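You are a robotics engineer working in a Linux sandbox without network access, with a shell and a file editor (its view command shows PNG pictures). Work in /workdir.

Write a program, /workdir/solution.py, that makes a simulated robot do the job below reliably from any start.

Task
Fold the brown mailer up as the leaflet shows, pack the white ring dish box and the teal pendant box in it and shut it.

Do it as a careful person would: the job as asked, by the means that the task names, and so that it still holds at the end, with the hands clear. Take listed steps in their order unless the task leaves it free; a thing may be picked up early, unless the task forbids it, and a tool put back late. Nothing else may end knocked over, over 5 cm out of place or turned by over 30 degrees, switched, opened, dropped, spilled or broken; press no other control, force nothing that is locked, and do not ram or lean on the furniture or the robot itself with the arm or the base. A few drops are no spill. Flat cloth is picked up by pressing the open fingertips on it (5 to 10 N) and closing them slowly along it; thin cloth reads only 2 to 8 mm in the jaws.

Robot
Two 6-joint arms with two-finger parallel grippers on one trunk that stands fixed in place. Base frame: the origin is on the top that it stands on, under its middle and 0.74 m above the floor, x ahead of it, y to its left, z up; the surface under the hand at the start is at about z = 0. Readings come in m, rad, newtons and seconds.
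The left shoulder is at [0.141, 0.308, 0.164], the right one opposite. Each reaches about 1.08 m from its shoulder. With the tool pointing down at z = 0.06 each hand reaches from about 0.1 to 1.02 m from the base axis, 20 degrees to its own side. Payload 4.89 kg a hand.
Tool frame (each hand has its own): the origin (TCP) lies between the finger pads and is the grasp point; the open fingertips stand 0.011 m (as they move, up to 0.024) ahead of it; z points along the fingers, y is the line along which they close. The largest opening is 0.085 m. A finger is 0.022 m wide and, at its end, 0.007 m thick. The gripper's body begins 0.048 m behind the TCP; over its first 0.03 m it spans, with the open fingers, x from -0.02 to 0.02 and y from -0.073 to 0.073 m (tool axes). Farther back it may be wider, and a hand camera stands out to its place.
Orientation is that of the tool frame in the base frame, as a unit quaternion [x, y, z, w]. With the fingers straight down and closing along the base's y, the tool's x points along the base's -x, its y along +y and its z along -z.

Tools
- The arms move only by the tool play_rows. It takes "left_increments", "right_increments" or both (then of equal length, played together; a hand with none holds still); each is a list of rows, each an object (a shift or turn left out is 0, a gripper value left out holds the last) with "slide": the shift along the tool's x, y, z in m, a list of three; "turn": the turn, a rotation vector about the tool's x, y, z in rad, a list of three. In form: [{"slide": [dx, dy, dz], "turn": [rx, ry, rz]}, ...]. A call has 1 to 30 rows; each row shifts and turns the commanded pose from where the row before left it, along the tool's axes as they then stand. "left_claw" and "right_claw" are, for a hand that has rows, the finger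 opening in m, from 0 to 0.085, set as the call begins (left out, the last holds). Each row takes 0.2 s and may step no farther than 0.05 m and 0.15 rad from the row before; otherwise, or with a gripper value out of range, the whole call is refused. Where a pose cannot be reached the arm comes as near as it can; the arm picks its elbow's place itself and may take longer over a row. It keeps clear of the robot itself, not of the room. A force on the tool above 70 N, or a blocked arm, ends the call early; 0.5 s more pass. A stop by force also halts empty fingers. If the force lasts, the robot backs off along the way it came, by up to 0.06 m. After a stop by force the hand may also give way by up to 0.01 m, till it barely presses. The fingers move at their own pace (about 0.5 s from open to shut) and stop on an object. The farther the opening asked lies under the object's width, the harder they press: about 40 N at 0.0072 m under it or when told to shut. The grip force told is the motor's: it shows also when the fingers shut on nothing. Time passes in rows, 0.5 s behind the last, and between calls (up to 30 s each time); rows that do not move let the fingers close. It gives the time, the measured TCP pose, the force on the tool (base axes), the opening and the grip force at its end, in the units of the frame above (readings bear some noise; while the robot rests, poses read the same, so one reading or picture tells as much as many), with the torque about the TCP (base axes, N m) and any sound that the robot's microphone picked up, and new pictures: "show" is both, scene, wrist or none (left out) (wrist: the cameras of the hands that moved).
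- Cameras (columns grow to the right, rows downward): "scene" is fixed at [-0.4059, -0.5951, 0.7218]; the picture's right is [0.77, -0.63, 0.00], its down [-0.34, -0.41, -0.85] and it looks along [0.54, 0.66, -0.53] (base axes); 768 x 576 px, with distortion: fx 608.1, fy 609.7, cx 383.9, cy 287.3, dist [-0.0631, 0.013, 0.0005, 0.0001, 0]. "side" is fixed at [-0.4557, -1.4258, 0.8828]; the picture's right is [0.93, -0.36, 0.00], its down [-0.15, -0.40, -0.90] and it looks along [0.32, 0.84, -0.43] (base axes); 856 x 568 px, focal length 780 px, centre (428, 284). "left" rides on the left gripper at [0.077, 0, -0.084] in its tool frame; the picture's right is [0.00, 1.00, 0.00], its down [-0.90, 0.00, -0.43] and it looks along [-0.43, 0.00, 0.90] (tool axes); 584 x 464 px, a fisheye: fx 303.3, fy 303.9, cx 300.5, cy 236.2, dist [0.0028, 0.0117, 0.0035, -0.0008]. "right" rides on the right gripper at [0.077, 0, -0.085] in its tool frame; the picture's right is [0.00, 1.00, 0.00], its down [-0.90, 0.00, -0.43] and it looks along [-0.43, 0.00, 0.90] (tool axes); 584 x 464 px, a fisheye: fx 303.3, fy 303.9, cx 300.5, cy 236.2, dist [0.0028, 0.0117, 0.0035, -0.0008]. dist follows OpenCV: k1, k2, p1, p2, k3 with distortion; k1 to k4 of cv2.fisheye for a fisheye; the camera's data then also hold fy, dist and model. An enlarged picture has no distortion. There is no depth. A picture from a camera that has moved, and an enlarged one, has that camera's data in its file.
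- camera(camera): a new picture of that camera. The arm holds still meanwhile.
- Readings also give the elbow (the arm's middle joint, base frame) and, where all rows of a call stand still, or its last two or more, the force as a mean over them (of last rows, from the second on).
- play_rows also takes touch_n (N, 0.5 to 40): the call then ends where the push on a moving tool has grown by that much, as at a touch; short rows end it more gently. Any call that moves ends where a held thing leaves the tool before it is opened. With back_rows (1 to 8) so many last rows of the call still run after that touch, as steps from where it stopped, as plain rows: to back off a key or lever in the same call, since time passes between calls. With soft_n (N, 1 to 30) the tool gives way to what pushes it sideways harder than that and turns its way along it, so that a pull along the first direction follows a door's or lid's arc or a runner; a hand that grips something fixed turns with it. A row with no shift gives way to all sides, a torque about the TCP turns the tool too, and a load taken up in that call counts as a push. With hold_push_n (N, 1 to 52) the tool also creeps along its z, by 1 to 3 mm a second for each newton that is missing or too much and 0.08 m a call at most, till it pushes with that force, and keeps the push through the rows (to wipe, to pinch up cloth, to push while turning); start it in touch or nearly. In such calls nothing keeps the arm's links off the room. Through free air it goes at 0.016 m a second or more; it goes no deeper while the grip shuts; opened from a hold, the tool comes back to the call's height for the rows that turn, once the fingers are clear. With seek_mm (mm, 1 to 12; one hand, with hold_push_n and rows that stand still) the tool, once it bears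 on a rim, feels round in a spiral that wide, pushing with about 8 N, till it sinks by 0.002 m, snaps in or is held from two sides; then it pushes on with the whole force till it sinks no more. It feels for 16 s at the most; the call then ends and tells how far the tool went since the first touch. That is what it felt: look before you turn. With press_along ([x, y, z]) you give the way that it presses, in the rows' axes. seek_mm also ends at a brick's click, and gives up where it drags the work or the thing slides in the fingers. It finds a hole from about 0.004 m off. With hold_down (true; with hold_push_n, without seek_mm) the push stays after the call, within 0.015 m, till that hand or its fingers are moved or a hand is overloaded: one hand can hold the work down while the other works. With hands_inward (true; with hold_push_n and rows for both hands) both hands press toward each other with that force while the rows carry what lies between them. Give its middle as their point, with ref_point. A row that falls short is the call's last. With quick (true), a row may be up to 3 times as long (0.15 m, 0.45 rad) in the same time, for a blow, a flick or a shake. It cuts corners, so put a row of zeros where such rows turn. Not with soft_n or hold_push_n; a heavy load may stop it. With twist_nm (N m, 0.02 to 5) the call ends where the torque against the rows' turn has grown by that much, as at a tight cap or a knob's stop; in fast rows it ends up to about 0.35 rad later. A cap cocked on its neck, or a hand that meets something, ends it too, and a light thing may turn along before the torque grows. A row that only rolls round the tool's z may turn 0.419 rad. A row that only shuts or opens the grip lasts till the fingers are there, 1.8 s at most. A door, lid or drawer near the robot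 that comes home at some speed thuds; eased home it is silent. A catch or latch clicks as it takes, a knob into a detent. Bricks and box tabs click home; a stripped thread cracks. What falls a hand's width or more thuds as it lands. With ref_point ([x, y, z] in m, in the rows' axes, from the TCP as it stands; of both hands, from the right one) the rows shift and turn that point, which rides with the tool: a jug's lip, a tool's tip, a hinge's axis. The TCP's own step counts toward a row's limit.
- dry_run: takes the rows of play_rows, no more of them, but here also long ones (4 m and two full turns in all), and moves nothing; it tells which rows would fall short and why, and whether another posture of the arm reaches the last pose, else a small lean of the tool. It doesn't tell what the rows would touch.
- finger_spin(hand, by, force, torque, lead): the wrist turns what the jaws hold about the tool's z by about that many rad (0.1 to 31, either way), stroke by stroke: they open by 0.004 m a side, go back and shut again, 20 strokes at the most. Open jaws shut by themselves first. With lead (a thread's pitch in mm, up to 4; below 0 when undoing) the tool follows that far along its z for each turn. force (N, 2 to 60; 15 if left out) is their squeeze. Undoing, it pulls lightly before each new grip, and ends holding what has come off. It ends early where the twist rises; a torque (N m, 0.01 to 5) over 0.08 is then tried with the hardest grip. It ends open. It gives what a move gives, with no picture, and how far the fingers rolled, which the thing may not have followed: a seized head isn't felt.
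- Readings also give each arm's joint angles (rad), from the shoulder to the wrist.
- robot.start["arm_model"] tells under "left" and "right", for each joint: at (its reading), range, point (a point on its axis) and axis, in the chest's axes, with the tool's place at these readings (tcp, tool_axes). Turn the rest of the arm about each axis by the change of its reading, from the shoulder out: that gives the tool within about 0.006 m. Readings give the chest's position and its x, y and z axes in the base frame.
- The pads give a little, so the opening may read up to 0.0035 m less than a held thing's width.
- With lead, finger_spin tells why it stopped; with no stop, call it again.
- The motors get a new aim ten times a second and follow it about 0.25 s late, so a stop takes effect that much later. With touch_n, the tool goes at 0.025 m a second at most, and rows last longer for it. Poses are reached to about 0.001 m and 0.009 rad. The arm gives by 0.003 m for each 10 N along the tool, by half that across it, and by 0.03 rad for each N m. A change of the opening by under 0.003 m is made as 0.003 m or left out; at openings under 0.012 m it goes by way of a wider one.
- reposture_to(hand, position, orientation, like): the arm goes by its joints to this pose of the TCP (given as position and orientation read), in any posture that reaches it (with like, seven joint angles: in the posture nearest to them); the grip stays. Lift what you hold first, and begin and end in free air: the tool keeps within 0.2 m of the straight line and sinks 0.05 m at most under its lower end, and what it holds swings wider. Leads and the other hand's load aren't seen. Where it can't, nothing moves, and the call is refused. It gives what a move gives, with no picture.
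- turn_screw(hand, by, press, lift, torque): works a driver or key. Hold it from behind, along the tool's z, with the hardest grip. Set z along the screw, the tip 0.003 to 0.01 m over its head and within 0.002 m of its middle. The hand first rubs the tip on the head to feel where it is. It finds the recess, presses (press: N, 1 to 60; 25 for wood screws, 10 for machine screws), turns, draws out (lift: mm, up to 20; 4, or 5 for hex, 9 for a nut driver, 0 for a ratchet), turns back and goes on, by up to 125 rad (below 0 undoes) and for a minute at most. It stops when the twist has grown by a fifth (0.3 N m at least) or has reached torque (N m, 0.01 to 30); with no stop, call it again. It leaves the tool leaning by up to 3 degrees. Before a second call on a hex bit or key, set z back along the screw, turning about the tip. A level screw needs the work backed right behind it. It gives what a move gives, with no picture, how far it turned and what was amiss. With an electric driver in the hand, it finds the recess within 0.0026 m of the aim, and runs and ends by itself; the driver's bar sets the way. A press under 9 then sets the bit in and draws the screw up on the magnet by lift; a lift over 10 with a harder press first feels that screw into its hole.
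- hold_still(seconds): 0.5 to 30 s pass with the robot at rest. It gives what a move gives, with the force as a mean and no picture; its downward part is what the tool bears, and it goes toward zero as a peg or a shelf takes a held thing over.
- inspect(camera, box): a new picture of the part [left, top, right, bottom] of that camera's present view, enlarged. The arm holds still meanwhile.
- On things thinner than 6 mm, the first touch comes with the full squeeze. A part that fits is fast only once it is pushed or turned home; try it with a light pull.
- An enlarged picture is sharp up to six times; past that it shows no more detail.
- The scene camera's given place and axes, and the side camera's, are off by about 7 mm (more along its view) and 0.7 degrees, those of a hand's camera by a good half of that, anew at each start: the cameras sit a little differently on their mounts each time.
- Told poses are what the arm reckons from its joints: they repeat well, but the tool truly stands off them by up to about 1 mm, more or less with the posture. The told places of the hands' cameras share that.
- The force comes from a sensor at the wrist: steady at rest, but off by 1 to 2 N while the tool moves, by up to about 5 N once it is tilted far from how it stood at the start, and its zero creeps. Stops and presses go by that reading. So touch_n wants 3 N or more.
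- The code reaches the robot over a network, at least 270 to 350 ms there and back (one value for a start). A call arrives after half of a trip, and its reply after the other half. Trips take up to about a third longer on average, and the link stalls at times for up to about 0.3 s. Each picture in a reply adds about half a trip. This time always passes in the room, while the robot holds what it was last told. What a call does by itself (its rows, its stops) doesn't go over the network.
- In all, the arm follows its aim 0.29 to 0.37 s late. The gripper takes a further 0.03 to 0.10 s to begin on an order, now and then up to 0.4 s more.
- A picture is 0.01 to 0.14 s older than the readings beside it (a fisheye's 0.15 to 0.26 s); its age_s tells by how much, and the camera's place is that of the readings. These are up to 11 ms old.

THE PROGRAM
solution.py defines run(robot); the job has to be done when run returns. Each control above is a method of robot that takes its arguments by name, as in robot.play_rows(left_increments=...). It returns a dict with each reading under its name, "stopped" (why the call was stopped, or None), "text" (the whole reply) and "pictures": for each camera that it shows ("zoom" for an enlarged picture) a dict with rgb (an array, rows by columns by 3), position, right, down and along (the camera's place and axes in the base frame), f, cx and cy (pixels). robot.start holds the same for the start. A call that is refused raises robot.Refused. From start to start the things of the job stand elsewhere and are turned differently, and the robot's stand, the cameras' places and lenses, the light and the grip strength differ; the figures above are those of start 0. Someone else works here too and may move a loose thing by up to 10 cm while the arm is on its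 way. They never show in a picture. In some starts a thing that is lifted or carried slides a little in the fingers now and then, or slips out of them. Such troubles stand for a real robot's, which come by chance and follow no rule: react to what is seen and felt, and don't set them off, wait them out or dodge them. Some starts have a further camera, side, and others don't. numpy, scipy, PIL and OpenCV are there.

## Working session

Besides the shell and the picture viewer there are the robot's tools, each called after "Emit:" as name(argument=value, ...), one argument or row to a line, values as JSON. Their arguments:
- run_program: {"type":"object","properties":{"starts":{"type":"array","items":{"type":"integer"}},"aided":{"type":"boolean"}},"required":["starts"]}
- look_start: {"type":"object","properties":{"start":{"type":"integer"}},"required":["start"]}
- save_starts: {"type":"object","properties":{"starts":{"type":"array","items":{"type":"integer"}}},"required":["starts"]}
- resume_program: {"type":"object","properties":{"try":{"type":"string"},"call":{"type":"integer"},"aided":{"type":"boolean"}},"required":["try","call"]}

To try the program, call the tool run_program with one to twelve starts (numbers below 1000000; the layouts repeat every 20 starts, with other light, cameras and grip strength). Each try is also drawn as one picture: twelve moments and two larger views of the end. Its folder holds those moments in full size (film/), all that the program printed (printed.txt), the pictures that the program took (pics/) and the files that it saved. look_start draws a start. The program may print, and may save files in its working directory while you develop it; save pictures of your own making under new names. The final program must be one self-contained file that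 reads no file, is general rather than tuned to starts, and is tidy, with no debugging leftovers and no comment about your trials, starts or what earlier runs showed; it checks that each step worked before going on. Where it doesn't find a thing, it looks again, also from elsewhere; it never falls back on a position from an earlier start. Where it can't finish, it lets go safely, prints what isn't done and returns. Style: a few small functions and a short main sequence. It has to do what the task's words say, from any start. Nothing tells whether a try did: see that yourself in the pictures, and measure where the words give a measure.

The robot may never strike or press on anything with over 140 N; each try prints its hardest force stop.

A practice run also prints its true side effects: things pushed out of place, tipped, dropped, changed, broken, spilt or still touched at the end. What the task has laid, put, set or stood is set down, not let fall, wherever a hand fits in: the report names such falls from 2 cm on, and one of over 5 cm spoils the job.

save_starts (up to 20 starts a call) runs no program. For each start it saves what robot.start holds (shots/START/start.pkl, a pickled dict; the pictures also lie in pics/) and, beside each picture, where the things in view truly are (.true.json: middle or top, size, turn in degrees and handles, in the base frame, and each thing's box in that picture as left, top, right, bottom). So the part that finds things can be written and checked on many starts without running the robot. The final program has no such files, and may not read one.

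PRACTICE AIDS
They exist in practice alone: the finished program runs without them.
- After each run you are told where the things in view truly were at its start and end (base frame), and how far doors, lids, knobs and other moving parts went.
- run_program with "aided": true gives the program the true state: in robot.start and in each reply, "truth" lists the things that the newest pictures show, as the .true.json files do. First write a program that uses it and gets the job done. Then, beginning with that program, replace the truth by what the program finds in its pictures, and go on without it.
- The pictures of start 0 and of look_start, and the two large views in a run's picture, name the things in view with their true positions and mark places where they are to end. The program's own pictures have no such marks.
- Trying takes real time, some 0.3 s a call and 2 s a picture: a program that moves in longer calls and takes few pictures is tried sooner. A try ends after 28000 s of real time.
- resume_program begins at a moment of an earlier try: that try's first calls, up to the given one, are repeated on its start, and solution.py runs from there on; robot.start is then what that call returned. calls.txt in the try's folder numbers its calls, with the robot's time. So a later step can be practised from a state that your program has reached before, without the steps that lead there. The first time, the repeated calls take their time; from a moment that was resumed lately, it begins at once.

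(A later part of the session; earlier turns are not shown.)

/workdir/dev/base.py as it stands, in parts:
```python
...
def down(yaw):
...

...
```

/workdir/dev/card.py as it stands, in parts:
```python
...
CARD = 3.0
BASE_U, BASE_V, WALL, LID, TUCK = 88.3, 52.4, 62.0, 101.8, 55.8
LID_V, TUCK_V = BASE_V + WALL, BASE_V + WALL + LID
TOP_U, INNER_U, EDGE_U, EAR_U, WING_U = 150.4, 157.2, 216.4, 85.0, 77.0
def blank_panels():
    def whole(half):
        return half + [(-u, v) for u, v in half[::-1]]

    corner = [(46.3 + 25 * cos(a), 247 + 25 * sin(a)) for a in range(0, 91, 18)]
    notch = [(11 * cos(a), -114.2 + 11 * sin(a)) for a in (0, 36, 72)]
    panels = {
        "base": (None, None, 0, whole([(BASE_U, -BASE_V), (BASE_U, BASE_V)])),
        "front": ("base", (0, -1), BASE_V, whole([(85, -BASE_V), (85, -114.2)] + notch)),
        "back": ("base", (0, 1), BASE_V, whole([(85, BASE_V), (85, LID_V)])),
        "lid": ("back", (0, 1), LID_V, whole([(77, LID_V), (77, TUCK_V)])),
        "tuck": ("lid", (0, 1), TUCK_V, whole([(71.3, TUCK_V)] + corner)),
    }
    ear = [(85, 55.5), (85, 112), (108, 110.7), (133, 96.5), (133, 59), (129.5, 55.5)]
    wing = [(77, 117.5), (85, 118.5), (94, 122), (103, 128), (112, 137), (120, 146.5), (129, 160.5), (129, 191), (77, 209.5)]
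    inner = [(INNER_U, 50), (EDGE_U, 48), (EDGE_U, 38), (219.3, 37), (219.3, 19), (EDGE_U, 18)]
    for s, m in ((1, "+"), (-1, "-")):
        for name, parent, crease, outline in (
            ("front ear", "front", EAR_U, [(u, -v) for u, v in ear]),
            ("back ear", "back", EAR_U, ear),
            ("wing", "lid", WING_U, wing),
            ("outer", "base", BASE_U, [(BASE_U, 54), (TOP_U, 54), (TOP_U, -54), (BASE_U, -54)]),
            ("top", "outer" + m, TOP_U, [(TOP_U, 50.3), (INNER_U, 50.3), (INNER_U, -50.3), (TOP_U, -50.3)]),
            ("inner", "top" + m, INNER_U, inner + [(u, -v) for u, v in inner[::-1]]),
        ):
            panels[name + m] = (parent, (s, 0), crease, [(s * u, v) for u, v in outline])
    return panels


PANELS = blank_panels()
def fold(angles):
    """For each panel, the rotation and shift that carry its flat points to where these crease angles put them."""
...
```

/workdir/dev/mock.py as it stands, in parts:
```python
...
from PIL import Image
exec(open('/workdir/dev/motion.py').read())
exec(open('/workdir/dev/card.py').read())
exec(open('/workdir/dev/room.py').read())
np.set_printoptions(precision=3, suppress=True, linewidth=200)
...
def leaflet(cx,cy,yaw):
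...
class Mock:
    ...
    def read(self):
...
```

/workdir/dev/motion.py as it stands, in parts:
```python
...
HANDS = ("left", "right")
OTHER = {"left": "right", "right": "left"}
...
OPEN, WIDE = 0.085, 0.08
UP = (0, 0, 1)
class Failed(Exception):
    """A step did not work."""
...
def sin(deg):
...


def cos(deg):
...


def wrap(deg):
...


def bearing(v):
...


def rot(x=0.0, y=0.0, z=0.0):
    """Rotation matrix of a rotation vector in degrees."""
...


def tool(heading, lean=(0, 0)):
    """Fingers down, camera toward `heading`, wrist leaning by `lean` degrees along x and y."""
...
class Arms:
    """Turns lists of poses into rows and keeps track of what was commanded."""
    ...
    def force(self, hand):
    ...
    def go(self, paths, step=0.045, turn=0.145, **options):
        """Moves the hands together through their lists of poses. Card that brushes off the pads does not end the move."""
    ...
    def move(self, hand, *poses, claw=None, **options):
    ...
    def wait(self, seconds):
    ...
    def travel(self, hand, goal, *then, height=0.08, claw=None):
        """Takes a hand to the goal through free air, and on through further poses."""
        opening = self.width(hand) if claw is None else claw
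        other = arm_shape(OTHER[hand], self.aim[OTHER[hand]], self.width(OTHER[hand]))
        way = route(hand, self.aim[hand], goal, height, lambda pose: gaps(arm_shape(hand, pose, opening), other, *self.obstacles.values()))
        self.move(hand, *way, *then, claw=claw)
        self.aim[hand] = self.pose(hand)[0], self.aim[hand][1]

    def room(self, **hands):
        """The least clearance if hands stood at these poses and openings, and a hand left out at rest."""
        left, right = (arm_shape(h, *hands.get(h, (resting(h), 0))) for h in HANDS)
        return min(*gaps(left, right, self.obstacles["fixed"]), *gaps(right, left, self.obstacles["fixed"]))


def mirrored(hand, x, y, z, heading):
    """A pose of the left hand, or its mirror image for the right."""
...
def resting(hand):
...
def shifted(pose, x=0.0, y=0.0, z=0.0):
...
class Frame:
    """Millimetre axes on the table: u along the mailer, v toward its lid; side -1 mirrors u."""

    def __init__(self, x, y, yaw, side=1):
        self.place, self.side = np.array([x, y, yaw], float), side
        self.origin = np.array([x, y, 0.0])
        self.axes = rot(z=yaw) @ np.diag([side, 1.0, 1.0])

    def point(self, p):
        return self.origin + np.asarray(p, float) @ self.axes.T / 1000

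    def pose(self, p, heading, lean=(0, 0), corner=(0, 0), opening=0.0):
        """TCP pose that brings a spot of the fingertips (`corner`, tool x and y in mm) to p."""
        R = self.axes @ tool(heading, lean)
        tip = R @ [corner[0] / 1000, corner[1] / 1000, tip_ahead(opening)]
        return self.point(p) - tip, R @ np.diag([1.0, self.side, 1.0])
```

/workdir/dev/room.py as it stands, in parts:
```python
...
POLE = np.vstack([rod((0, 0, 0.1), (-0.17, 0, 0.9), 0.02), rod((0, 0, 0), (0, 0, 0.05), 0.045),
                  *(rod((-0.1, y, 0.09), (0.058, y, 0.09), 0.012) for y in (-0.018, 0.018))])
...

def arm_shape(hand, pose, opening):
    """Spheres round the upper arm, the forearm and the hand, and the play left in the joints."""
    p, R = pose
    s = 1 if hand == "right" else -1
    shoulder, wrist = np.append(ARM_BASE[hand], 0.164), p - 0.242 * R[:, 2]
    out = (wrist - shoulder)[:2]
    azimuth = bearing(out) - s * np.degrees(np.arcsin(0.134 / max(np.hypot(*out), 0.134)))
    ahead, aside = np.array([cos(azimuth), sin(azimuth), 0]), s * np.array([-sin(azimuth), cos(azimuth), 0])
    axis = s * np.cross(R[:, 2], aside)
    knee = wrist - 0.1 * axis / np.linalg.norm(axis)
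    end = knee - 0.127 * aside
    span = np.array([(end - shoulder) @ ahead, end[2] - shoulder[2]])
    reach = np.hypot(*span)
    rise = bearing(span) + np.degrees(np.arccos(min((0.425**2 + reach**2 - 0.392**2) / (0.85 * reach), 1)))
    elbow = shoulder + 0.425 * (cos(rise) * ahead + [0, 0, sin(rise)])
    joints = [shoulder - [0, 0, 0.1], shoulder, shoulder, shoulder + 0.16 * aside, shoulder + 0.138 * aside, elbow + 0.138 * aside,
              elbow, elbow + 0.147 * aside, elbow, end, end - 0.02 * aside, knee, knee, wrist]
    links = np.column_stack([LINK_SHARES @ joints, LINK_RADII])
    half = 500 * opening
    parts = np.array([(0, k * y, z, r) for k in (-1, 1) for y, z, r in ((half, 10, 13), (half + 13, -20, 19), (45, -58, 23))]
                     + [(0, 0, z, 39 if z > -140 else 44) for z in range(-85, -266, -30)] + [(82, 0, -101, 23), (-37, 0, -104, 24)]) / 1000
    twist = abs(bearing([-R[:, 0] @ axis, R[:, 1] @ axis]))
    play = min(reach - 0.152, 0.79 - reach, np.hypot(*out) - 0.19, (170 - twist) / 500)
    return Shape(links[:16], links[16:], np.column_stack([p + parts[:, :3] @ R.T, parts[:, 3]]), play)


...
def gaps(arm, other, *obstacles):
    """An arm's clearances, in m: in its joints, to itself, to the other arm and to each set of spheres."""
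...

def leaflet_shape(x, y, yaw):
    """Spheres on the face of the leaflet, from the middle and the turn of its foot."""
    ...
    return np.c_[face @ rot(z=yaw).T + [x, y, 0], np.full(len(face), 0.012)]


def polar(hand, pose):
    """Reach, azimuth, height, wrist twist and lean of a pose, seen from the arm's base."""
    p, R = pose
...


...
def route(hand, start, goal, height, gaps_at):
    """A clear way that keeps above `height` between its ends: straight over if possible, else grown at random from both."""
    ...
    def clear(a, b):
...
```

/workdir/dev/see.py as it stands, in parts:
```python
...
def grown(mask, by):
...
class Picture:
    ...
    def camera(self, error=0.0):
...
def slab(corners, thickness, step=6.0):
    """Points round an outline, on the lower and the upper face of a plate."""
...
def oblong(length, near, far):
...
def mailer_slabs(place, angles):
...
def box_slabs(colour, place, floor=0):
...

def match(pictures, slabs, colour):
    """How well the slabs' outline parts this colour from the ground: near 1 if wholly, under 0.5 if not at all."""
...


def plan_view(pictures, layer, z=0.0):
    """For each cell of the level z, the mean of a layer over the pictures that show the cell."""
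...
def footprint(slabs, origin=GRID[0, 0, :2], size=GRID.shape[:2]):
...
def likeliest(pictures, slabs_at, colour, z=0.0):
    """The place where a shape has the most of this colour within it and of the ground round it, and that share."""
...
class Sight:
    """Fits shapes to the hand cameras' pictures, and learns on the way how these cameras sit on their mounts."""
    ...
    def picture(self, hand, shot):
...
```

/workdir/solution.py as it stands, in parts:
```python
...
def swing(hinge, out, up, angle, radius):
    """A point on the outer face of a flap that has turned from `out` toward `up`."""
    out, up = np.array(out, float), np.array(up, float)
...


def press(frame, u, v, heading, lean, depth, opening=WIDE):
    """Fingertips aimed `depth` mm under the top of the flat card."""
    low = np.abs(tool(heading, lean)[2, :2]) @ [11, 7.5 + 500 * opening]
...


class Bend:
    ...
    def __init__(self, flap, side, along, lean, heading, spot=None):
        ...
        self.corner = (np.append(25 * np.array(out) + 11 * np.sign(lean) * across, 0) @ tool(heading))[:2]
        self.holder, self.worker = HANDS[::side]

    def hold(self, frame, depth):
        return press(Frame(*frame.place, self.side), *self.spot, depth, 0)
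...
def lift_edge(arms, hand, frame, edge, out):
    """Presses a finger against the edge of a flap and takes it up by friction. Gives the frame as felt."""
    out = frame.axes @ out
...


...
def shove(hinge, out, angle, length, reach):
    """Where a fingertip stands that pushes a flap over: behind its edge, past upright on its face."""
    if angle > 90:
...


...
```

```bash
cd /workdir && python3 - <<'E'
s=open('dev/motion.py').read()
s=s.replace('''    """Millimetre axes on the table: u along the mailer, v toward its lid; side -1 mirrors u."""
''','''    """Millimetre axes on the table: u along the mailer toward the working hand, v toward the lid; side -1 mirrors u."""
''')
s=s.replace('''        self.origin = np.array([x, y, 0.0])
''','''        self.holder, self.worker = HANDS[::side]
        self.origin = np.array([x, y, 0.0])
''')
s=s.replace('''        way = route(hand, self.aim[hand], goal, height, lambda pose: gaps(arm_shape(hand, pose, opening), other, *self.obstacles.values()))
''','''        load = 0.055 * (hand in self.loads)
        way = route(hand, self.aim[hand], goal, height, lambda pose: gaps(arm_shape(hand, pose, opening, load), other, *self.obstacles.values()))
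''')
s=s.replace('''    def room(self, **hands):''','''    def rest(self, *hands):
        for hand in hands:
            self.travel(hand, resting(hand), height=0.3)

    def room(self, **hands):''')
s+='''    def at(self, place):
        return Frame(*place, self.side)

    def glide(self, *places, steps=6):
        """Frames on the way through these places."""
        stops = np.array([self.place, *places])
        stops[:, 2] = np.unwrap(stops[:, 2], period=360)
        return [self.at(p) for a, b in zip(stops, stops[1:]) for p in np.linspace(a, b, steps + 1)[1:]]
'''.join(["\n",""])
open('dev/motion.py','w').write(s)
s=open('dev/room.py').read()
s=s.replace("def arm_shape(hand, pose, opening):","def arm_shape(hand, pose, opening, load=0.0):")
s=s.replace('''                     + [(0, 0, z, 39 if z > -140 else 44) for z in range(-85, -266, -30)] + [(82, 0, -101, 23), (-37, 0, -104, 24)]) / 1000''','''                     + [(0, 0, z, 39 if z > -140 else 44) for z in range(-85, -266, -30)]
                     + [(82, 0, -101, 23), (-37, 0, -104, 24), (0, 0, 0, 1000 * load)]) / 1000''')
a=s.index('def leaflet_shape'); b=s.index('def polar')
s=s[:a]+s[b:]
open('dev/room.py','w').write(s)
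E
cat > dev/scene.py <<'E'


SURVEYS = (((0.3, 0.72, 0.36, 110), (0.38, 0.62, 0.36, 180), (0.3, 0.15, 0.36, 180), (0.17, 0.12, 0.36, 60), (0.4, 0.3, 0.36, 60)),
           ((0.1, 0.8, 0.33, 150), (0.42, 0.5, 0.33, 90), (0.35, 0.0, 0.33, 120), (0.05, 0.13, 0.33, 30)))


def spheres(points, radius):
    return np.c_[points, np.full(len(points), radius)]


class Scene:
    """Where the things lie, each known by its colour, and how far the mailer's creases are folded."""

    def __init__(self, arms):
        self.arms, self.sight = arms, Sight()
        self.places, self.angles = {}, {}
        self.leaflet = self.table = self.side = self.holder = None

    def frame(self, side=None):
        return Frame(*self.places["card"], side or self.side)

    def slabs(self, colour, place):
        return mailer_slabs(place, self.angles) if colour == "card" else box_slabs(colour, place)

    def shoot(self, *hands):
        return [self.sight.picture(h, self.arms.robot.camera(camera=h)["pictures"][h]) for h in hands]

    def find(self, colour, pictures):
        """Looks for a thing anywhere in the pictures."""
        slabs_at = partial(self.slabs, colour)
        guess, share = likeliest(pictures, slabs_at, colour, 0.019 if colour in BOXES else 0.0)
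        if share < 0.2:
            return False
        reaches = (8, 5, 3) if colour in BOXES else (16, 10, 6, 4, 3)
        place, _ = self.sight.fit(pictures, slabs_at, colour, guess, (0.02, 0.02, 8), reaches, learn=not self.places)
        if match(pictures, slabs_at(place), colour) < 0.55:
            return False
        self.places[colour] = place
        return True

    def search(self, colours, hands):
        """Takes pictures from all round till they show these things, and gives the pictures."""
        arms, pictures = self.arms, []
        for spots in SURVEYS:
            for hand in hands:
                for pose in (mirrored(hand, *spot) for spot in spots):
                    if arms.room(**{hand: (pose, OPEN), OTHER[hand]: (arms.aim[OTHER[hand]], OPEN)}) > 0.005:
                        arms.travel(hand, pose, height=0.33, claw=OPEN)
                        pictures += self.shoot(hand)
                arms.rest(hand)
            if all(self.find(colour, pictures) for colour in colours):
                return pictures
        raise Failed("the mailer or a box is nowhere to be seen")

    def chart(self, pictures):
        """Notes the bare part of the table, the leaflet's sloping face and the wall behind it."""
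        (x, y, yaw), _ = likeliest(pictures, leaflet_slabs, "white")
        self.leaflet = max((Frame(x, y, yaw + turn) for turn in (0, 180)), key=lambda f: f.axes[:, 1] @ (f.origin - self.frame().origin))
        bare = ~grown(plan_view(pictures, lambda p: p.table) < 0.4, 1)
        self.table = grown(bare, 2) | grown(footprint(sum((self.slabs(*known) for known in self.places.items()), [])), 8)
        back = np.sign(self.leaflet.axes[0, 1])
        wall = [back * (100 + np.percentile(back * GRID[bare][:, 0], 99.5)), 0, 0.3, 100]
        face = [(u, 180 * t - 85, 260 * t) for u in range(-200, 201, 20) for t in np.linspace(0, 1, 16)]
        self.arms.obstacles["fixed"] = np.vstack([POLE, spheres(self.leaflet.point(face), 0.012), wall])

    def expect(self, angles, place=None):
        """Takes the mailer to be in this state."""
        self.angles.update(angles)
        if place is not None:
            self.places["card"] = np.array(place, float)
        rim = np.vstack(self.slabs("card", self.places["card"]))[::2, 0]
        self.arms.obstacles["mailer"] = spheres(rim[rim[:, 2] > 0.012], 0.0)

    def look(self, hands, expected=()):
        """Measures the mailer's place and its creases anew. Tells whether it is about as it was taken to be."""
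        self.expect(expected)
        return self.measure(self.shoot(*hands), expected)
E
cat > dev/steps.py <<'E'


def attempt(trouble, step, *args):
    """Repeats a step till its own check is satisfied."""
    if not any(step(*args) for _ in range(4)):
        raise Failed(trouble)


def survey(arms, scene):
    """find the mailer and the two boxes"""
    arms.go({h: [(np.append(p[:2], 0.38), R)] for h, (p, R) in arms.aim.items()})
    arms.go({h: [resting(h)] for h in HANDS})
    pictures = scene.search(("card", *BOXES), HANDS)
    scene.side = 1 if scene.places["card"][1] > 0 else -1
    scene.chart(pictures)


def staging(scene):
    """Where the flat blank is laid so that both hands reach its tuck flap."""
    foot, (ahead, aside, _) = scene.leaflet.point((0, -95, 0)), scene.leaflet.axes[:, 1]
    if ahead < 0:
        return np.array((0.24, 0.09 * scene.side, 90 + 90 * scene.side))
    y = 0.145 * scene.side
    x = foot[0] - ((y - foot[1]) * aside + 0.06 * abs(aside)) / ahead
    return np.array((min(x - 0.308, 0.1), y, -90))


def station(side):
    """Where the mailer lies while the hand of this side of it works; side 0 is the middle."""
    return np.array((0.215 - 0.01 * abs(side), 0.117 * side, -90))


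def near(frame, place, distance):
    return np.hypot(*(frame.place - place)[:2]) < distance and abs(wrap(frame.place[2] - place[2])) < 300 * distance


# Taking and moving the boxes

def grip(colour, place, lift=0, lean=0):
    """The pose that holds a box by its long sides, `lift` mm over the table."""
    _, width, height = BOXES[colour]
    return Frame(*place).pose((0, 0, lift + height - 11), 0, (lean, 0), opening=width / 1000)


def hand_at(place):
    return "left" if place[1] > 0 else "right"


def best_grip(arms, colour, place, hands, leans=(0,)):
    """The roomiest way to take a box: its clearance, the hand, the box's place as turned to suit it, and the lean."""
    ways = [(arms.room(**{hand: (grip(colour, place + (0, 0, turn), 0, lean), OPEN)}), hand, place + (0, 0, turn), lean)
            for hand, lean, turn in product(hands, leans, range(0, 360, 180 if colour == "white" else 90))]
    return max(ways, key=lambda w: min(w[0], 0.025) + w[0] / 100 - abs(w[3]) / 4000 + 0.012 * (w[1] == hand_at(place)))


def pick_up(arms, scene, colour, hands, leans=(0,)):
    """Hovers over a box till it is seen to lie right under the fingers, then takes it. Gives the hand and its lean."""
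    for _ in range(6):
        room, hand, place, lean = best_grip(arms, colour, scene.places[colour], hands, leans)
        if room < -0.005:
            break
        arms.rest(*set(hands) - {hand})
        arms.travel(hand, grip(colour, place, 55, lean), height=0.11, claw=OPEN)
        if not scene.find(colour, scene.shoot(hand)):
            scene.search([colour], [hand, *set(hands) - {hand}])
        elif np.hypot(*(scene.places[colour] - place)[:2]) < 0.01:
            place = np.append(scene.places[colour][:2], place[2] + wrap(4 * (scene.places[colour][2] - place[2])) / 4)
            low, width = grip(colour, place, 0, lean), BOXES[colour][1] / 1000
            arms.move(hand, grip(colour, place, 25, lean), low)
            arms.loads[hand] = width
            arms.move(hand, low, low, claw=width - 0.008)
            return hand, lean
    raise Failed(f"the {colour} box cannot be reached")


def spare_cells(scene, colour):
    """Where a box is out of the way of the blank, of the hands that fold it and of the other box."""
    frame, first, (other,) = scene.frame(), staging(scene), set(BOXES) - {colour}
    taken = scene.slabs(other, scene.places[other])
    for f in [frame, *frame.glide(first)]:
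        taken += mailer_slabs(f.place, {})
    for f in frame.at(first).glide(station(-scene.side), station(scene.side)):
        taken += mailer_slabs(f.place, {"back": 60}) + [f.point(slab(oblong(580, -15, 15), 1))]
    return ~grown(footprint(taken), 0.08 / CELL) & ~grown(~scene.table, 0.06 / CELL) & (abs(GRID[..., 1]) > 0.15)


def out_of_the_way(arms, scene, colour):
    place = scene.places[colour]
    apart = np.linalg.norm(GRID[spare_cells(scene, colour)][:, :2] - place[:2], axis=1).min(initial=1)
    return apart < 0.01 and best_grip(arms, colour, place, [hand_at(place)])[0] > 0.015


def park_box(arms, scene, colour):
    """Sets a box down on the nearest spare spot where an upright hand can fetch it later."""
    with suppress(Slipped):
        hand, lean = pick_up(arms, scene, colour, HANDS, (0, -15, 15, -30, 30))
        cells = sorted(GRID[::3, ::3, :2][spare_cells(scene, colour)[::3, ::3]], key=lambda c: np.hypot(*(c - scene.places[colour][:2])))
        spots = (np.append(cell, yaw) for cell in cells for yaw in (90 * np.sign(cell[1]), 180, 0))
        goal = next((p for p in spots if best_grip(arms, colour, p, [hand_at(p)])[0] > 0.025
                     and arms.room(**{hand: (grip(colour, p, 0, lean), OPEN)}) > 0.02), None)
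        if goal is None:
            raise Failed(f"there is no spare spot for the {colour} box")
        arms.move(hand, shifted(arms.aim[hand], z=0.03))
        arms.travel(hand, grip(colour, goal, 30, lean), grip(colour, goal, 6, lean), height=0.052)
        arms.move(hand, grip(colour, goal, 0, lean), step=0.003)
        arms.move(hand, grip(colour, goal, 0, lean), claw=arms.loads.pop(hand) + 0.02)
        arms.move(hand, grip(colour, goal, 55, lean))
    hand = min(HANDS, key=lambda h: arms.aim[h][0][2])
    arms.move(hand, shifted(arms.aim[hand], z=0.05), claw=OPEN)
    return scene.find(colour, scene.shoot(hand)) and out_of_the_way(arms, scene, colour)


def clear_boxes(arms, scene):
    """move the boxes out of the way"""
    for colour in BOXES:
        if not out_of_the_way(arms, scene, colour):
            attempt(f"the {colour} box is still in the way", park_box, arms, scene, colour)
    arms.rest(*HANDS)


# Bringing the blank between the hands

def swing(hinge, out, up, angle, radius):
    """A point on the outer face of a flap that has turned from `out` toward `up`."""
    out, up = np.array(out, float), np.array(up, float)
    return np.array(hinge) + radius * (cos(angle) * out + sin(angle) * up) + CARD / 2 * (sin(angle) * out - cos(angle) * up)


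def press(frame, u, v, heading, lean, depth, opening=0.0):
    """Fingertips aimed `depth` mm under the top of the flat card."""
    low = np.abs(tool(heading, lean)[2, :2]) @ [11, 7.5 + 500 * opening]
    return frame.pose((u, v, CARD - depth + low), heading, lean, opening=opening)


class Bend:
    """One way to bend an end flap of the flat blank up: how the working hand stands and where the other holds the blank."""

    def __init__(self, flap, side, along, lean, heading, away):
        _, (_, out), crease, _ = PANELS[flap]
        self.flap, self.side, self.out, self.length = flap, side, np.array([0, out, 0]), TUCK if flap == "tuck" else WALL
        self.hinge, self.heading, self.lean = np.array([along, out * crease, 1.2]), heading, (lean, 6 * out)
        self.corner = ([11 * np.sign(lean), 25 * out, 0] @ tool(heading))[:2]
        self.spot = along, out * (crease - 92), -90 * out, (away[0], -out * away[1])
        self.holder, self.worker = HANDS[::side]

    def hold(self, frame, depth):
        return press(frame, *self.spot, depth)

    def edge(self, frame, angle, beyond, under=0):
        p = swing(self.hinge, self.out, UP, angle, self.length + beyond) - under * (UP + 0.1 * self.out)
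        return frame.pose(p, self.heading, self.lean, self.corner, 0.05)

    def pinch(self, frame, opening=0.0):
        return frame.pose(self.hinge + 27 * (UP + 0.1 * self.out), self.heading, self.lean, opening=opening)

    def room(self, arms, scene, goal):
        frame = scene.frame(self.side)
        both = [arms.room(**{self.holder: (self.hold(frame, 0), 0), self.worker: (pose, 0.05)})
                for pose in (self.edge(frame, 0, 7), self.pinch(frame, 0.05))]
        return min(both + [arms.room(**{self.worker: (self.pinch(f), 0)}) for f in frame.glide(goal, steps=3)])


def bends(flap, sides=(1, -1), headings=(0, 180)):
    spots = (-34, 0, 34) if flap == "tuck" else (-50, -25, 25, 50)
    aways = ((0, 22), (0, 32), (-20, 18), (20, 18), (-30, 0), (30, 0))
    return [Bend(flap, *choice) for choice in product(sides, spots, (0, -14, 14), headings, aways)]


def lift_edge(arms, frame, bend, angle):
    """Presses a finger against the edge of a flap and takes it up by friction. Gives the frame as felt."""
    hand, out = bend.worker, frame.axes @ bend.out
    arms.move(hand, bend.edge(frame, angle, 7, 1.5), bend.edge(frame, angle, -7, 1.5), step=0.005)
    deeper = np.clip((20 - arms.force(hand) @ out) / 2, -3, 5)
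    arms.move(hand, bend.edge(frame, angle, -7 - deeper, 1), step=0.005)
    felt = (arms.pose(hand)[0] - bend.edge(frame, angle, 0)[0]) @ out
    frame = frame.at(frame.place + felt * out)
    arms.move(hand, *[bend.edge(frame, a, -7 - deeper - 1000 * felt) for a in np.arange(angle + 4, 53, 4)])
    arms.move(hand, bend.edge(frame, 50, 6), bend.edge(frame, 28, 8), step=0.015)
    return frame


def pinch_flap(arms, scene, bend):
    """Holds the blank down, bends a flap upright and pinches it. Tells whether the card is in the fingers."""
    frame, angle = scene.frame(bend.side), scene.angles.get(bend.flap, 0)
    arms.travel(bend.worker, bend.edge(frame, angle, 7, -45), height=0.1, claw=0.05)
    arms.travel(bend.holder, bend.hold(frame, -40), height=0.1, claw=0)
    if not (scene.look(HANDS) and near(frame, scene.places["card"], 0.012)):
        return False
    frame, angle = scene.frame(bend.side), max(scene.angles.get(bend.flap, 0), 0)
    arms.go({bend.holder: [bend.hold(frame, -6)], bend.worker: [bend.edge(frame, angle, 7, -15)]})
    arms.move(bend.holder, bend.hold(frame, 15), step=0.005)
    if angle < 18:
        frame, angle = lift_edge(arms, frame, bend, angle), 18
        scene.expect({bend.flap: 25}, frame.place)
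    arms.move(bend.worker, bend.edge(frame, angle, 4, 13), step=0.015)
    arms.move(bend.worker, *[bend.edge(frame, a, -2, 13) for a in np.arange(angle + 2, 63, 6)], bend.pinch(frame, 0.05))
    arms.move(bend.worker, *[bend.pinch(frame)] * 3, claw=0)
    return 0.0015 < arms.width(bend.worker) < 0.006


def start_over(arms, scene):
    """Lets the blank go and finds it anew."""
    let_go(arms)
    arms.rest(*HANDS)
    scene.measure(scene.search(["card"], HANDS), scene.angles)


def drag_blank(arms, scene):
    """Drags the blank to its staging place by a flap. Done when it lies there with its front wall creased."""
    goal, creased = staging(scene), {flap for flap, angle in scene.angles.items() if angle > 15}
    choices = bends("front") + ([] if "tuck" in creased else bends("tuck"))
    bend = max(choices, key=lambda b: b.room(arms, scene, goal) + 0.015 * (b.flap == "front"))
    if not pinch_flap(arms, scene, bend):
        return start_over(arms, scene)
    arms.rest(bend.holder)
    *way, frame = scene.frame(bend.side).glide(goal + 0.016 * rot(z=goal[2]) @ bend.out)
    arms.move(bend.worker, *map(bend.pinch, way + [frame]), step=0.025, turn=0.1)
    arms.move(bend.worker, *[bend.pinch(frame)] * 2, *[bend.edge(frame, a, 0, 13) for a in (60, 48, 36)], bend.edge(frame, 36, 0, -35), claw=0.05)
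    arms.move(bend.worker, shifted(arms.aim[bend.worker], z=0.14))
    scene.expect({}, goal)
    if not scene.look([bend.worker], {bend.flap: 35}):
        start_over(arms, scene)
    arms.rest(bend.worker)
    return scene.angles.get("front", 0) > 15 and near(scene.frame(), goal, 0.025)


def on_side_flap(frame, depth):
    return press(frame, -140, 0, 180, (-30, 0), depth, OPEN)


def raise_lid(arms, scene):
    """Pulls the lid up by the tuck flap, tows the blank to the first station and creases the back wall there."""
    bend = max(bends("tuck", [scene.side], [0]), key=lambda b: b.room(arms, scene, scene.places["card"]) - abs(b.lean[0]) / 2000)
    holder, worker = bend.holder, bend.worker

    def pinch(f, angle, pull=0):
        lean, reach = 6 - angle / 8, WALL + LID + pull
        return f.pose((bend.hinge[0], BASE_V + reach * cos(angle) + 27 * sin(lean), 28 + reach * sin(angle)), 0, (bend.lean[0], lean))

    if not pinch_flap(arms, scene, bend):
        return start_over(arms, scene)
    frame, goal = scene.frame(), station(-scene.side) + (0.017, 0, 0)
    arms.travel(holder, frame.pose((-40, -20, 110), 180), height=0.1)
    frame = frame.at(frame.place + 0.06 * frame.axes[:, 1])
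    hold = partial(press, frame, 10, -20, 180, (0, -5))
    arms.move(worker, pinch(frame, 0), step=0.025)
    arms.move(holder, hold(-60), hold(-5))
    arms.move(holder, hold(7), step=0.005)
    arms.move(worker, *[pinch(frame, a, a / 30) for a in range(6, 61, 6)], pinch(frame, 50))
    arms.move(holder, hold(-70))
    scene.expect({"back": 50, "tuck": 40}, frame.place)
    arms.rest(holder)
    *way, frame = frame.glide((goal[0] - 0.025, *frame.place[1:]), goal)
    arms.move(worker, *[pinch(f, 50) for f in way + [frame]], step=0.025, turn=0.1)
    scene.expect({}, goal - (0.012, 0, 0))
    arms.travel(holder, on_side_flap(scene.frame(), -90), height=0.12, claw=OPEN)
    if not scene.look([holder], {"back": 45, "lid": 8}):
        raise Failed("the blank did not come along to the station")
    arms.move(holder, on_side_flap(scene.frame(), -15))
    arms.move(holder, on_side_flap(scene.frame(), 12), step=0.005)
    arms.move(worker, *[pinch(frame, a, (a - 50) / 5) for a in range(57, 114, 7)])
    arms.move(worker, *[pinch(frame, a, (a - 50) / 5) for a in range(104, 57, -9)])
    arms.move(worker, *[pinch(frame, 58)] * 2, shifted(pinch(frame, 58), z=0.06), claw=0.04)
    if check(arms, scene, scene.side, {"back": 50, "lid": 8, "tuck": 30})["back"] < 25:
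        raise Failed("the back wall took no crease")
    return True


def bring_blank(arms, scene):
    """bring the blank between the hands"""
    attempt("the blank could not be dragged into place", drag_blank, arms, scene)
    attempt("the tuck flap could not be gripped", raise_lid, arms, scene)


# Folding

def check(arms, scene, side, expected):
    """Looks at the mailer from above one end and gives its crease angles."""
    frame = scene.frame(side)
    scene.expect(expected)
    arms.travel(frame.worker, frame.pose((165, 60, 215), -90, (10, 0)), height=0.13, claw=0)
    if not scene.look([frame.worker], expected):
        raise Failed("the mailer does not look as it should")
    return scene.angles


def of(side, name):
    return name + ("+" if side > 0 else "-")


def shove(hinge, out, angle, length, reach):
    """Where a fingertip stands that pushes a flap over: behind its edge, past upright on its face."""
    if angle > 90:
        return swing(hinge, out, UP, angle, reach)
    u, v, z = swing(hinge, out, UP, angle, length)
    return np.array([u, v, np.clip(z - 15, 2, hinge[2] + reach)])


def fold_back_wall(arms, scene):
    """Pushes the back wall far past upright by the lid and holds it, so that it springs back to upright."""
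    frame = scene.frame()

    def at(angle):
        reach = np.interp(angle, (110, 134, 146), (115, 95, 58))
        return frame.pose(shove((5, BASE_V, 1.5), (0, 1, 0), angle, WALL + LID + 3, reach), -90, (0, 8), (11, 0))

    farthest = max(spot(scene.angles, "tuck", 0, v)[1] for v in (TUCK_V, TUCK_V + TUCK))
    behind = frame.pose((5, farthest + 20, 125), -90, (0, 8), (11, 0))
    arms.travel(frame.worker, shifted(behind, z=0.1), behind, height=0.24, claw=0)
    arms.move(frame.worker, *map(at, (62, 75, 90, 100, 110, 122, 134, 140, 146)), step=0.02)
    arms.wait(20)
    arms.move(frame.worker, *map(at, (134, 122, 110, 90, 68)))
    return check(arms, scene, frame.side, {"back": 85, "lid": 8, "tuck": 25})["back"] > 78


def fold_front_wall(arms, scene):
    frame = scene.frame()

    def at(angle):
        return frame.pose(shove((25, -BASE_V, 1.5), (0, -1, 0), angle, WALL, 45), -90, corner=(-11, 0))

    before = frame.pose((25, -BASE_V - WALL * cos(scene.angles["front"]) - 7, 10), -90, corner=(-11, 0))
    arms.travel(frame.worker, shifted(before, z=0.1), before, height=0.13)
    arms.move(frame.worker, *map(at, (45, 60, 75, 90, 104, 118, 131, 144)), step=0.01)
    arms.wait(20)
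    arms.move(frame.worker, *map(at, (130, 110, 90, 65)), shifted(at(65), z=0.05))
    return check(arms, scene, frame.side, {"front": 85})["front"] > 78


def fold_walls(arms, scene):
    """fold the front and back walls up"""
    attempt("the back wall does not stay up", fold_back_wall, arms, scene)
    attempt("the front wall does not stay up", fold_front_wall, arms, scene)


def fold_ear(arms, scene, side, end):
    """Sweeps the back (end 1) or front (end -1) ear round till it lies against its wall."""
    frame, name = scene.frame(side), of(side, "back ear" if end > 0 else "front ear")

    def at(angle, radius=34, z=5):
        if end > 0:
            heading, lean = -90, (np.interp(angle, (90, 165), (47, 36)) - 0.4 * (radius - 34), np.interp(angle, (20, 165), (3, -20)))
        else:
            heading, lean = np.interp(angle, (50, 100), (-70, -90)), (27, 0)
        R = tool(heading, lean)
        corner = np.clip(-4 * ([sin(angle), end * cos(angle), 0] @ R)[:2], -1, 1) * (11, 7.5)
        low = z + np.abs(R[2, :2]) @ (11, 7.5) + R[2, :2] @ corner
        return frame.pose(swing((EAR_U, end * BASE_V, low), (1, 0, 0), (0, -end, 0), angle, radius), heading, lean, corner)

    arms.travel(frame.worker, at(-6, 80, 70), at(-10, 72, 8), height=0.14, claw=0)
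    arms.move(frame.worker, *map(at, range(-20, 161, 15)), step=0.012)
    arms.wait(4)
    arms.move(frame.worker, *map(at, range(140, 50, -20)), at(30, 72), at(20, 80, 70))
    return check(arms, scene, side, {name: 90, "back" if end > 0 else "front": 80})[name] > 75


def square_wall(arms, scene, side, wall):
    """Pushes a wall that leans out upright again: the front one by its corner, the back one by the lid's wing."""
    if scene.angles[wall] < 83:
        frame = scene.frame(side)
        u, z, far, close, corner = (112, 120, 105, 43, 11) if wall == "back" else (76, 45, -74, -50, -11)
        before, after = (frame.pose((u, v, z), -90, (20, 2), (corner, 0)) for v in (far, close))
        aside = before[0] + frame.axes @ (0.045, 0, 0.03), before[1]
        arms.travel(frame.worker, aside, before, height=0.13)
        arms.move(frame.worker, after, after, before, aside, step=0.015)
        check(arms, scene, side, {wall: 85})
    return scene.angles[wall] > 78


def raise_side(arms, scene, side):
    """Lifts a side flap by its edge, which creases the outer wall at its foot and at its top."""
    frame = scene.frame(side)

    def edge(angle, beyond, under=0):
        p = swing((BASE_U, -3, 1.2), (1, 0, 0), UP, angle, (EDGE_U - BASE_U) * cos(min(0.85 * angle, 22)) + beyond)
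        return frame.pose(p - np.array([0.1, 0, 1]) * under, -90, (np.interp(angle, (55, 95), (6, 20)), 0), (0, -25), 0.05)

    arms.travel(frame.worker, edge(0, 7, -40), edge(0, 7, -15), claw=0.05)
    arms.move(frame.worker, edge(0, 7, 1), edge(0, -3, 1), step=0.005)
    into = -3 - np.clip((10 - arms.force(frame.worker) @ frame.axes[:, 0]) / 2.5, -3, 5)
    arms.move(frame.worker, edge(0, into, 1), *[edge(a, into) for a in (*range(2, 27, 2), *range(30, 51, 4), *range(55, 101, 5))])
    arms.move(frame.worker, *[edge(a, 0) for a in range(90, 49, -10)], edge(50, 0, -40))
    return check(arms, scene, side, {of(side, "outer"): 40, of(side, "top"): 15, of(side, "inner"): 5})[of(side, "outer")] > 22


def on_side(frame, z=35, u=85):
    return frame.pose((u, -6, z), -90)


def roll_side(arms, scene, side):
    """Rolls the inner wall over the ears, pinches the two walls together and presses the tabs into their slots."""
    frame = scene.frame(side)
    hand = frame.worker

    def push(outer, top, inner, lean=20, away=0, rise=0):
        tip = np.interp(outer + top + inner + lean, (170, 190), (27.5, 20))
        p = spot({"outer+": outer, "top+": top, "inner+": inner}, "inner+", INNER_U + tip + 6, -6)
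        return frame.pose(p + (away, 0, rise), -90, (lean, 0), (0, tip), 0.04)

    def astride(opening, z):
        return frame.pose((BASE_U + 2.5, -6, z), -90, corner=(0, -500 * opening), opening=opening)

    arms.travel(hand, push(30, 20, 0, 10, 40, 70), push(30, 20, 0, 14, 40), push(30, 20, 0, 20, 10), height=0.15, claw=0.04)
    arms.move(hand, *starmap(push, ((50, 30, 5), (70, 45, 8), (90, 55, 10), (90, 70, 12), (90, 85, 18))), astride(0.04, 28), step=0.01)
    for opening in (0.031, 0.022):
        arms.move(hand, astride(opening, 26), claw=opening)
    arms.move(hand, *[astride(0.012, 33)] * 2, claw=0)
    arms.move(hand, astride(0.012, 14), step=0.004)
    together = 0.007 < arms.width(hand) < 0.012
    arms.move(hand, arms.pose(hand))
    arms.move(hand, on_side(frame, 30), on_side(frame, 30), on_side(frame, 78), claw=0.03)
    arms.move(hand, *[on_side(frame, z, 83) for z in (78, 72, 56, 56, 75)], claw=0, step=0.005)
    angles = check(arms, scene, side, {of(side, name): 90 for name in ("outer", "top", "inner")})
    return together and angles[of(side, "outer")] > 80


def fold_side(arms, scene, side):
    for end in (1, -1):
        attempt("an ear does not stay in", fold_ear, arms, scene, side, end)
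    for wall in ("front", "back"):
        attempt(f"the {wall} wall leans out", square_wall, arms, scene, side, wall)
    attempt("a side wall could not be raised", raise_side, arms, scene, side)
    attempt("a side wall does not lock", roll_side, arms, scene, side)


def tow(arms, scene, side, goal):
    """Slides the mailer to a station by its pinched side wall, which the hand goes on holding down."""
    *way, frame = scene.frame(side).glide(goal)
    arms.move(frame.worker, *map(on_side, way + [frame]), on_side(frame, 30), step=0.025)
    scene.expect({}, goal)
    check(arms, scene, -side, {})


def fold_sides(arms, scene):
    """fold the ears in and roll the side walls over them"""
    side = -scene.side
    frame = scene.frame(side)
    on_base = partial(press, frame, -58, -15, -90, (0, 0))
    arms.travel(frame.holder, on_base(-90), on_base(-6), height=0.11)
    arms.move(frame.holder, on_base(12), step=0.005)
    arms.move(frame.worker, shifted(arms.aim[frame.worker], z=0.025), shifted(arms.aim[frame.worker], y=-0.04 * side, z=0.08))
    check(arms, scene, side, {})
    fold_side(arms, scene, side)
    frame = scene.frame(side)
    arms.travel(frame.worker, on_side(frame, 85), on_side(frame), height=0.11, claw=0.035)
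    arms.move(frame.worker, *[on_side(frame)] * 3, claw=0)
    arms.move(frame.holder, on_base(-90), frame.pose((-100, -30, 150), -90))
    tow(arms, scene, side, station(-side))
    fold_side(arms, scene, -side)
    arms.move(frame.holder, shifted(arms.aim[frame.holder], y=0.117 * side))
    tow(arms, scene, side, station(0))


def fold_wing(arms, scene, side):
    """Sweeps a wing of the upright lid round till it nearly lies against the lid."""
    frame, lid_v = scene.frame(side), spot(scene.angles, "lid", 0, 165)[1] + 6

    def at(angle, radius=38, give=1):
        lean = (28, np.interp(angle, (30, 150), (2, -18)))
        corner = np.clip(-4 * ([sin(angle), cos(angle), 0] @ tool(-90, lean))[:2], -1, 1) * (11, 7.5)
        hinge = (WING_U, lid_v + give * np.interp(angle, (0, 20, 100, 170), (0, -9, 0, 10)), 113)
        return frame.pose(swing(hinge, (1, 0, 0), (0, -1, 0), angle, radius), -90, lean, corner)

    arms.travel(frame.worker, at(-14, 80), height=0.13, claw=0)
    arms.move(frame.worker, *map(at, (-25, 0, 20, *range(40, 161, 15))), step=0.012)
    arms.wait(5)
    arms.move(frame.worker, *[at(a, give=0) for a in range(150, 50, -20)], at(30, 80, 0))
    return check(arms, scene, side, {of(side, "wing"): 100, "lid": 8})[of(side, "wing")] > 90


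def hold_top(arms, scene, hand):
    """Lets this hand take over holding the mailer down, with open fingers on the top of its side wall."""
    if scene.holder != hand:
        frame, scene.holder = scene.frame(1 if hand == "right" else -1), hand
        over, onto = (frame.pose((81, 0, z), 0, (20, 0), (-11, 0), OPEN) for z in (76, 55))
        arms.travel(hand, frame.pose((135, -20, 110), 0, (15, 0)), over, height=0.13, claw=OPEN)
        arms.move(hand, onto, step=0.005)
        held = arms.aim[frame.holder]
        away = shifted(held, z=0.045), shifted(held, x=-0.02, y=0.09 * frame.side, z=0.075)
        arms.move(frame.holder, held, held, *away, claw=min(max(arms.width(frame.holder), 0.03), OPEN))


def fold_wings(arms, scene):
    """fold the lid's wings in"""
    attempt("a wing does not stay in", fold_wing, arms, scene, scene.side)
    hold_top(arms, scene, scene.frame().worker)
    check(arms, scene, -scene.side, {})
    attempt("a wing does not stay in", fold_wing, arms, scene, -scene.side)


# Packing and shutting

def pack_box(arms, scene, colour, floor):
    """Brings a box in over the front wall, past the lid's wing, and sets it down `floor` mm over the table."""
    hand = hand_at(scene.places[colour])
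    side = 1 if hand == "right" else -1
    hold_top(arms, scene, OTHER[hand])
    check(arms, scene, side, {})
    frame = scene.frame(side)

    def at(u, v, lift):
        return grip(colour, (*frame.point((u, v, 0))[:2], bearing(frame.axes[:, 0])), lift)

    pick_up(arms, scene, colour, [hand])
    arms.move(hand, shifted(arms.aim[hand], z=0.03))
    arms.travel(hand, at(190, -40, 30), at(150, -62, 74), at(0, -62, 72), at(0, 0, 72), at(0, 0, 40), height=0.052)
    for lift in range(floor + 12, floor - 1, -4):
        if arms.force(hand)[2] < 8:
            arms.move(hand, at(0, 0, lift), step=0.008)
    here = shifted(arms.pose(hand), z=0.002)
    arms.move(hand, here, here, claw=arms.loads.pop(hand) + 0.005)
    arms.move(hand, at(0, 0, 65), at(0, -62, 68), at(150, -62, 78), step=0.02)
    check(arms, scene, side, {"lid": 8})
    return True


def pack_boxes(arms, scene):
    """pack the white box and the teal box"""
    attempt("the white box is not in the mailer", pack_box, arms, scene, "white", 3)
    attempt("the teal box is not in the mailer", pack_box, arms, scene, "teal", 23)


def tuck_lid(arms, scene, side):
    """Folds the tuck flap over with one fingertip, steers it in behind the front wall and presses the lid home."""
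    frame, back, tuck = scene.frame(side), scene.angles["back"], scene.angles["tuck"]
    hand, lid = frame.worker, back + scene.angles["lid"]

    def at(lid, tuck):
        v, corner = (TUCK_V + TUCK, 5) if lid + tuck < 175 else (TUCK_V + TUCK - 16, -11)
        return frame.pose(spot({"back": back, "lid": lid - back, "tuck": tuck}, "tuck", 5, v), -90, (0, 5), (corner, 0))

    def push(lid):
        return frame.pose(spot({"back": back, "lid": lid - back}, "lid", 5, TUCK_V - 12), -90, corner=(11, 0))

    arms.travel(hand, shifted(at(lid, tuck), z=0.03), shifted(at(lid, tuck), z=0.005), height=0.27, claw=0)
    for way in (((lid, tuck), (lid + 3, 25), (lid + 6, 40), (94, 55), (98, 70), (104, 85)),
                ((116, 88), (128, 88), (140, 86), (150, 83), (160, 77), (170, 66)),
                ((160, 82), (150, 90), (140, 97), (139, 109)), ((143, 110), (148, 110), (152, 108), (156, 106))):
        arms.move(hand, *starmap(at, way), step=0.01)
    away = arms.aim[hand][0] + frame.axes @ (0, -0.012, 0), arms.aim[hand][1]
    arms.move(hand, away, shifted(away, z=0.06), push(145))
    arms.move(hand, *map(push, (156, 162, 168, 174, 180, 185)), step=0.008)
    arms.wait(5)
    arms.move(hand, push(176), shifted(push(180), z=0.08))
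    angles = check(arms, scene, side, {"back": 88, "lid": 92, "tuck": 90})
    return angles["back"] + angles["lid"] > 174


def shut_mailer(arms, scene):
    """shut the mailer"""
    attempt("the lid does not stay shut", tuck_lid, arms, scene, 1 if scene.holder == "left" else -1)


def let_go(arms):
    """Sets down what is carried, opens the fingers and lifts both hands clear."""
    for hand in HANDS:
        with suppress(Failed):
            if arms.loads.pop(hand, None):
                arms.move(hand, (np.append(arms.aim[hand][0][:2], 0.025), arms.aim[hand][1]), touch_n=6)
        with suppress(Failed):
            p, R = arms.aim[hand]
            arms.move(hand, (p, R), (p, R), (np.append(p[:2], max(p[2], 0.26)), R), claw=min(arms.width(hand) + 0.03, OPEN))


STEPS = (survey, clear_boxes, bring_blank, fold_walls, fold_sides, fold_wings, pack_boxes, shut_mailer)


def run(robot):
    arms = Arms(robot)
    scene, to_do = Scene(arms), list(STEPS)
    try:
        while to_do:
            to_do[0](arms, scene)
            to_do.pop(0)
    except (Failed, robot.Refused) as trouble:
        print(f"Stopped: {trouble}. Not done: {'; '.join(step.__doc__ for step in to_do)}.")
    let_go(arms)
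E
cat >> dev/card.py <<'E'


def spot(angles, panel, u, v):
    """Where these crease angles put a point of a panel's outer face."""
    R, t = fold(angles)[panel]
    return R @ (u, v, 0) + t
E
./nt runs/025_start0 | cut -c1-170 | tail -22; ./nt runs/038_start0 | cut -c1-170 | tail -22
```

```text
#26 pinched t=72.5 L[ 2 -5 0]e1.2 R[ 5 3 36]e14.6 F=83.5 M=(0.005,0.213,0.002,-82.0,1)
0.0028
#30 dragged t=86.1 L[0 0 0]e1.4 R[-1 0 0]e0.1 F=46.5 M=(-0.024,0.146,0.002,-89.0,0)
 want [ -0.042  0.145 -90.  ]
tuck right (0, 124.19999999999999, -90, (0, -22)) (0, array([0, 6])) 12
#34 pressed t=107.1 L[-10  0 47]e13.5 R[-1 0 0]e0.3
#35 edge t=109.9 L[-9 0 47]e13.5 R[-2 11 2]e5.5
#36 edge t=111.2 L[-8 -2 47]e13.5 R[ 0 20 0]e8.1 M=(-0.025,0.145,0.002,-89.0,0)
#37 arc t=114.8 L[-8 -3 47]e13.4 R[ 2 12 8]e6.7 T=49.9
  felt -0.0035011703102311325
#39 astride t=119.8 L[-7 -3 47]e13.4 R[-1 4 2]e2.2 T=58.6
#40 pinched t=121.4 L[-8 -4 47]e13.4 R[1 4 0]e2.2 T=83.3
0.0031
#44 on base t=130.0 L[-5 0 19]e5.6 R[-1 0 1]e1.0 F=43.2 M=(0.033,0.146,0.002,-89.0,0)
#45 half t=133.3 L[-4 1 18]e5.6 R[ 1 -3 -4]e0.6 B=45.9 L=7.2 M=(0.033,0.145,0.002,-90.0,0) T=36.8
#48 station t=148.4 L[0 0 0]e0.1 R[-1 0 -1]e1.4 B=22.8 F=40.4 M=(0.2,-0.117,0.014,-90.0,13) T=51.3 llw=-5.3
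#50 on flap t=157.7 L[ 1 -9 36]e9.5 R[-3 -3 -4]e2.5 B=35.0 L=3.5 M=(0.202,-0.117,0.016,-90.0,3) T=47.9 low=-12.1 lwt=9.7
#51 raised t=160.8 L[ 2 -7 35]e9.3 R[ 0 2 -1]e1.8 B=101.2 L=6.4 M=(0.201,-0.118,0.006,-90.0,2) T=-11.0 low=-3.0
#53 released t=164.9 L[ 2 -6 34]e8.9 R[ 0 -1 0]e1.3 B=47.2 M=(0.203,-0.118,0.004,-90.0,2) T=15.7 low=-6.5 lwt=5.2
#54 behind lid t=169.2 L[ 2 -6 33]e8.9 R[0 0 0]e0.0
 STOPPED 55 stopped in row 21 (right hand): the force on the tool passed its limit at 78 N (the readings are from after the stop); the commanded pose is now the measured 
#55 failed t=174.7 L[0 0 5]e0.0 R[ 0 -3 10]e0.0 B=144.4 L=27.2 M=(0.203,-0.118,0.002,-90.0,0) lbe=-16.7 rbe=-16.1 stopped:stopped in row 21 (right hand): the force on the
 STOPPED 168 stopped in row 2 (left hand): the held thing left the tool; the commanded pose is now the measured one
#170 on top t=518.6 L[-1 -3 33]e11.0 R[ 0 -1 -1]e0.5 B=89.2 F=89.6 M=(0.224,-0.004,0.002,-91.0,0) liw=86.6 llw=99.1 low=90.3 lwt=92.7 rbe=89.5 rfe=89.5 riw=85.8 rlw=100.4
#171 above edge t=523.4 L[ 0 -3 33]e11.0 R[0 0 0]e0.0 T=9.2
#172 tuck (94.0, 40) t=526.1 L[-1 -2 33]e10.9 R[0 0 3]e1.3 L=3.9 T=38.6 lfe=90.0
#173 tuck (104, 85) t=528.9 L[ 0 -2 33]e10.9 R[-2 -1 3]e1.2 B=91.1 L=11.8 T=84.2
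#174 tuck (140, 86) t=531.9 L[-1 -2 32]e10.9 R[ 0 -2 3]e0.5 L=47.0 T=88.3
#175 tuck (170, 66) t=534.3 L[-1 -2 32]e10.9 R[ 0 -1 1]e0.4 L=75.6 T=72.8
#176 tuck (150, 90) t=536.4 L[-1 -2 32]e10.8 R[-1 -3 1]e0.2 B=89.4 L=58.6 T=89.7
#177 tuck (139, 109) t=538.2 L[-1 -2 32]e10.8 R[ 1 -4 1]e0.6 L=48.5 M=(0.225,-0.004,0.002,-91.0,0) T=106.1
#178 tuck (148, 110) t=539.8 L[-1 -2 32]e10.8 R[ 1 -3 1]e0.2 L=57.1
#179 tuck (156, 106) t=541.4 L[-1 -2 32]e10.8 R[ 0 -2 2]e0.5 L=64.0 T=104.6
#180 away t=543.2 L[-1 -2 32]e10.8 R[ 0 -1 -1]e1.0
#181 over t=544.9 L[-1 -2 32]e10.8 R[ 0 -1 0]e1.0
#182 push 168 t=547.5 L[-1 -2 31]e10.8 R[0 0 2]e0.7 L=77.5 T=99.5
#183 push 180 t=549.5 L[-1 -2 32]e10.8 R[0 0 2]e0.9 L=89.1 T=90.4
#184 push 185 t=551.0 L[-1 -2 32]e10.7 R[ 2 -3 11]e4.1 B=91.1 L=91.5 T=88.1
#186 released t=558.6 L[-1 -2 31]e10.6 R[ 0 0 -1]e0.6
#188 end t=571.1 L[0 0 1]e0.5 R[ 0 -1 -1]e0.5
```

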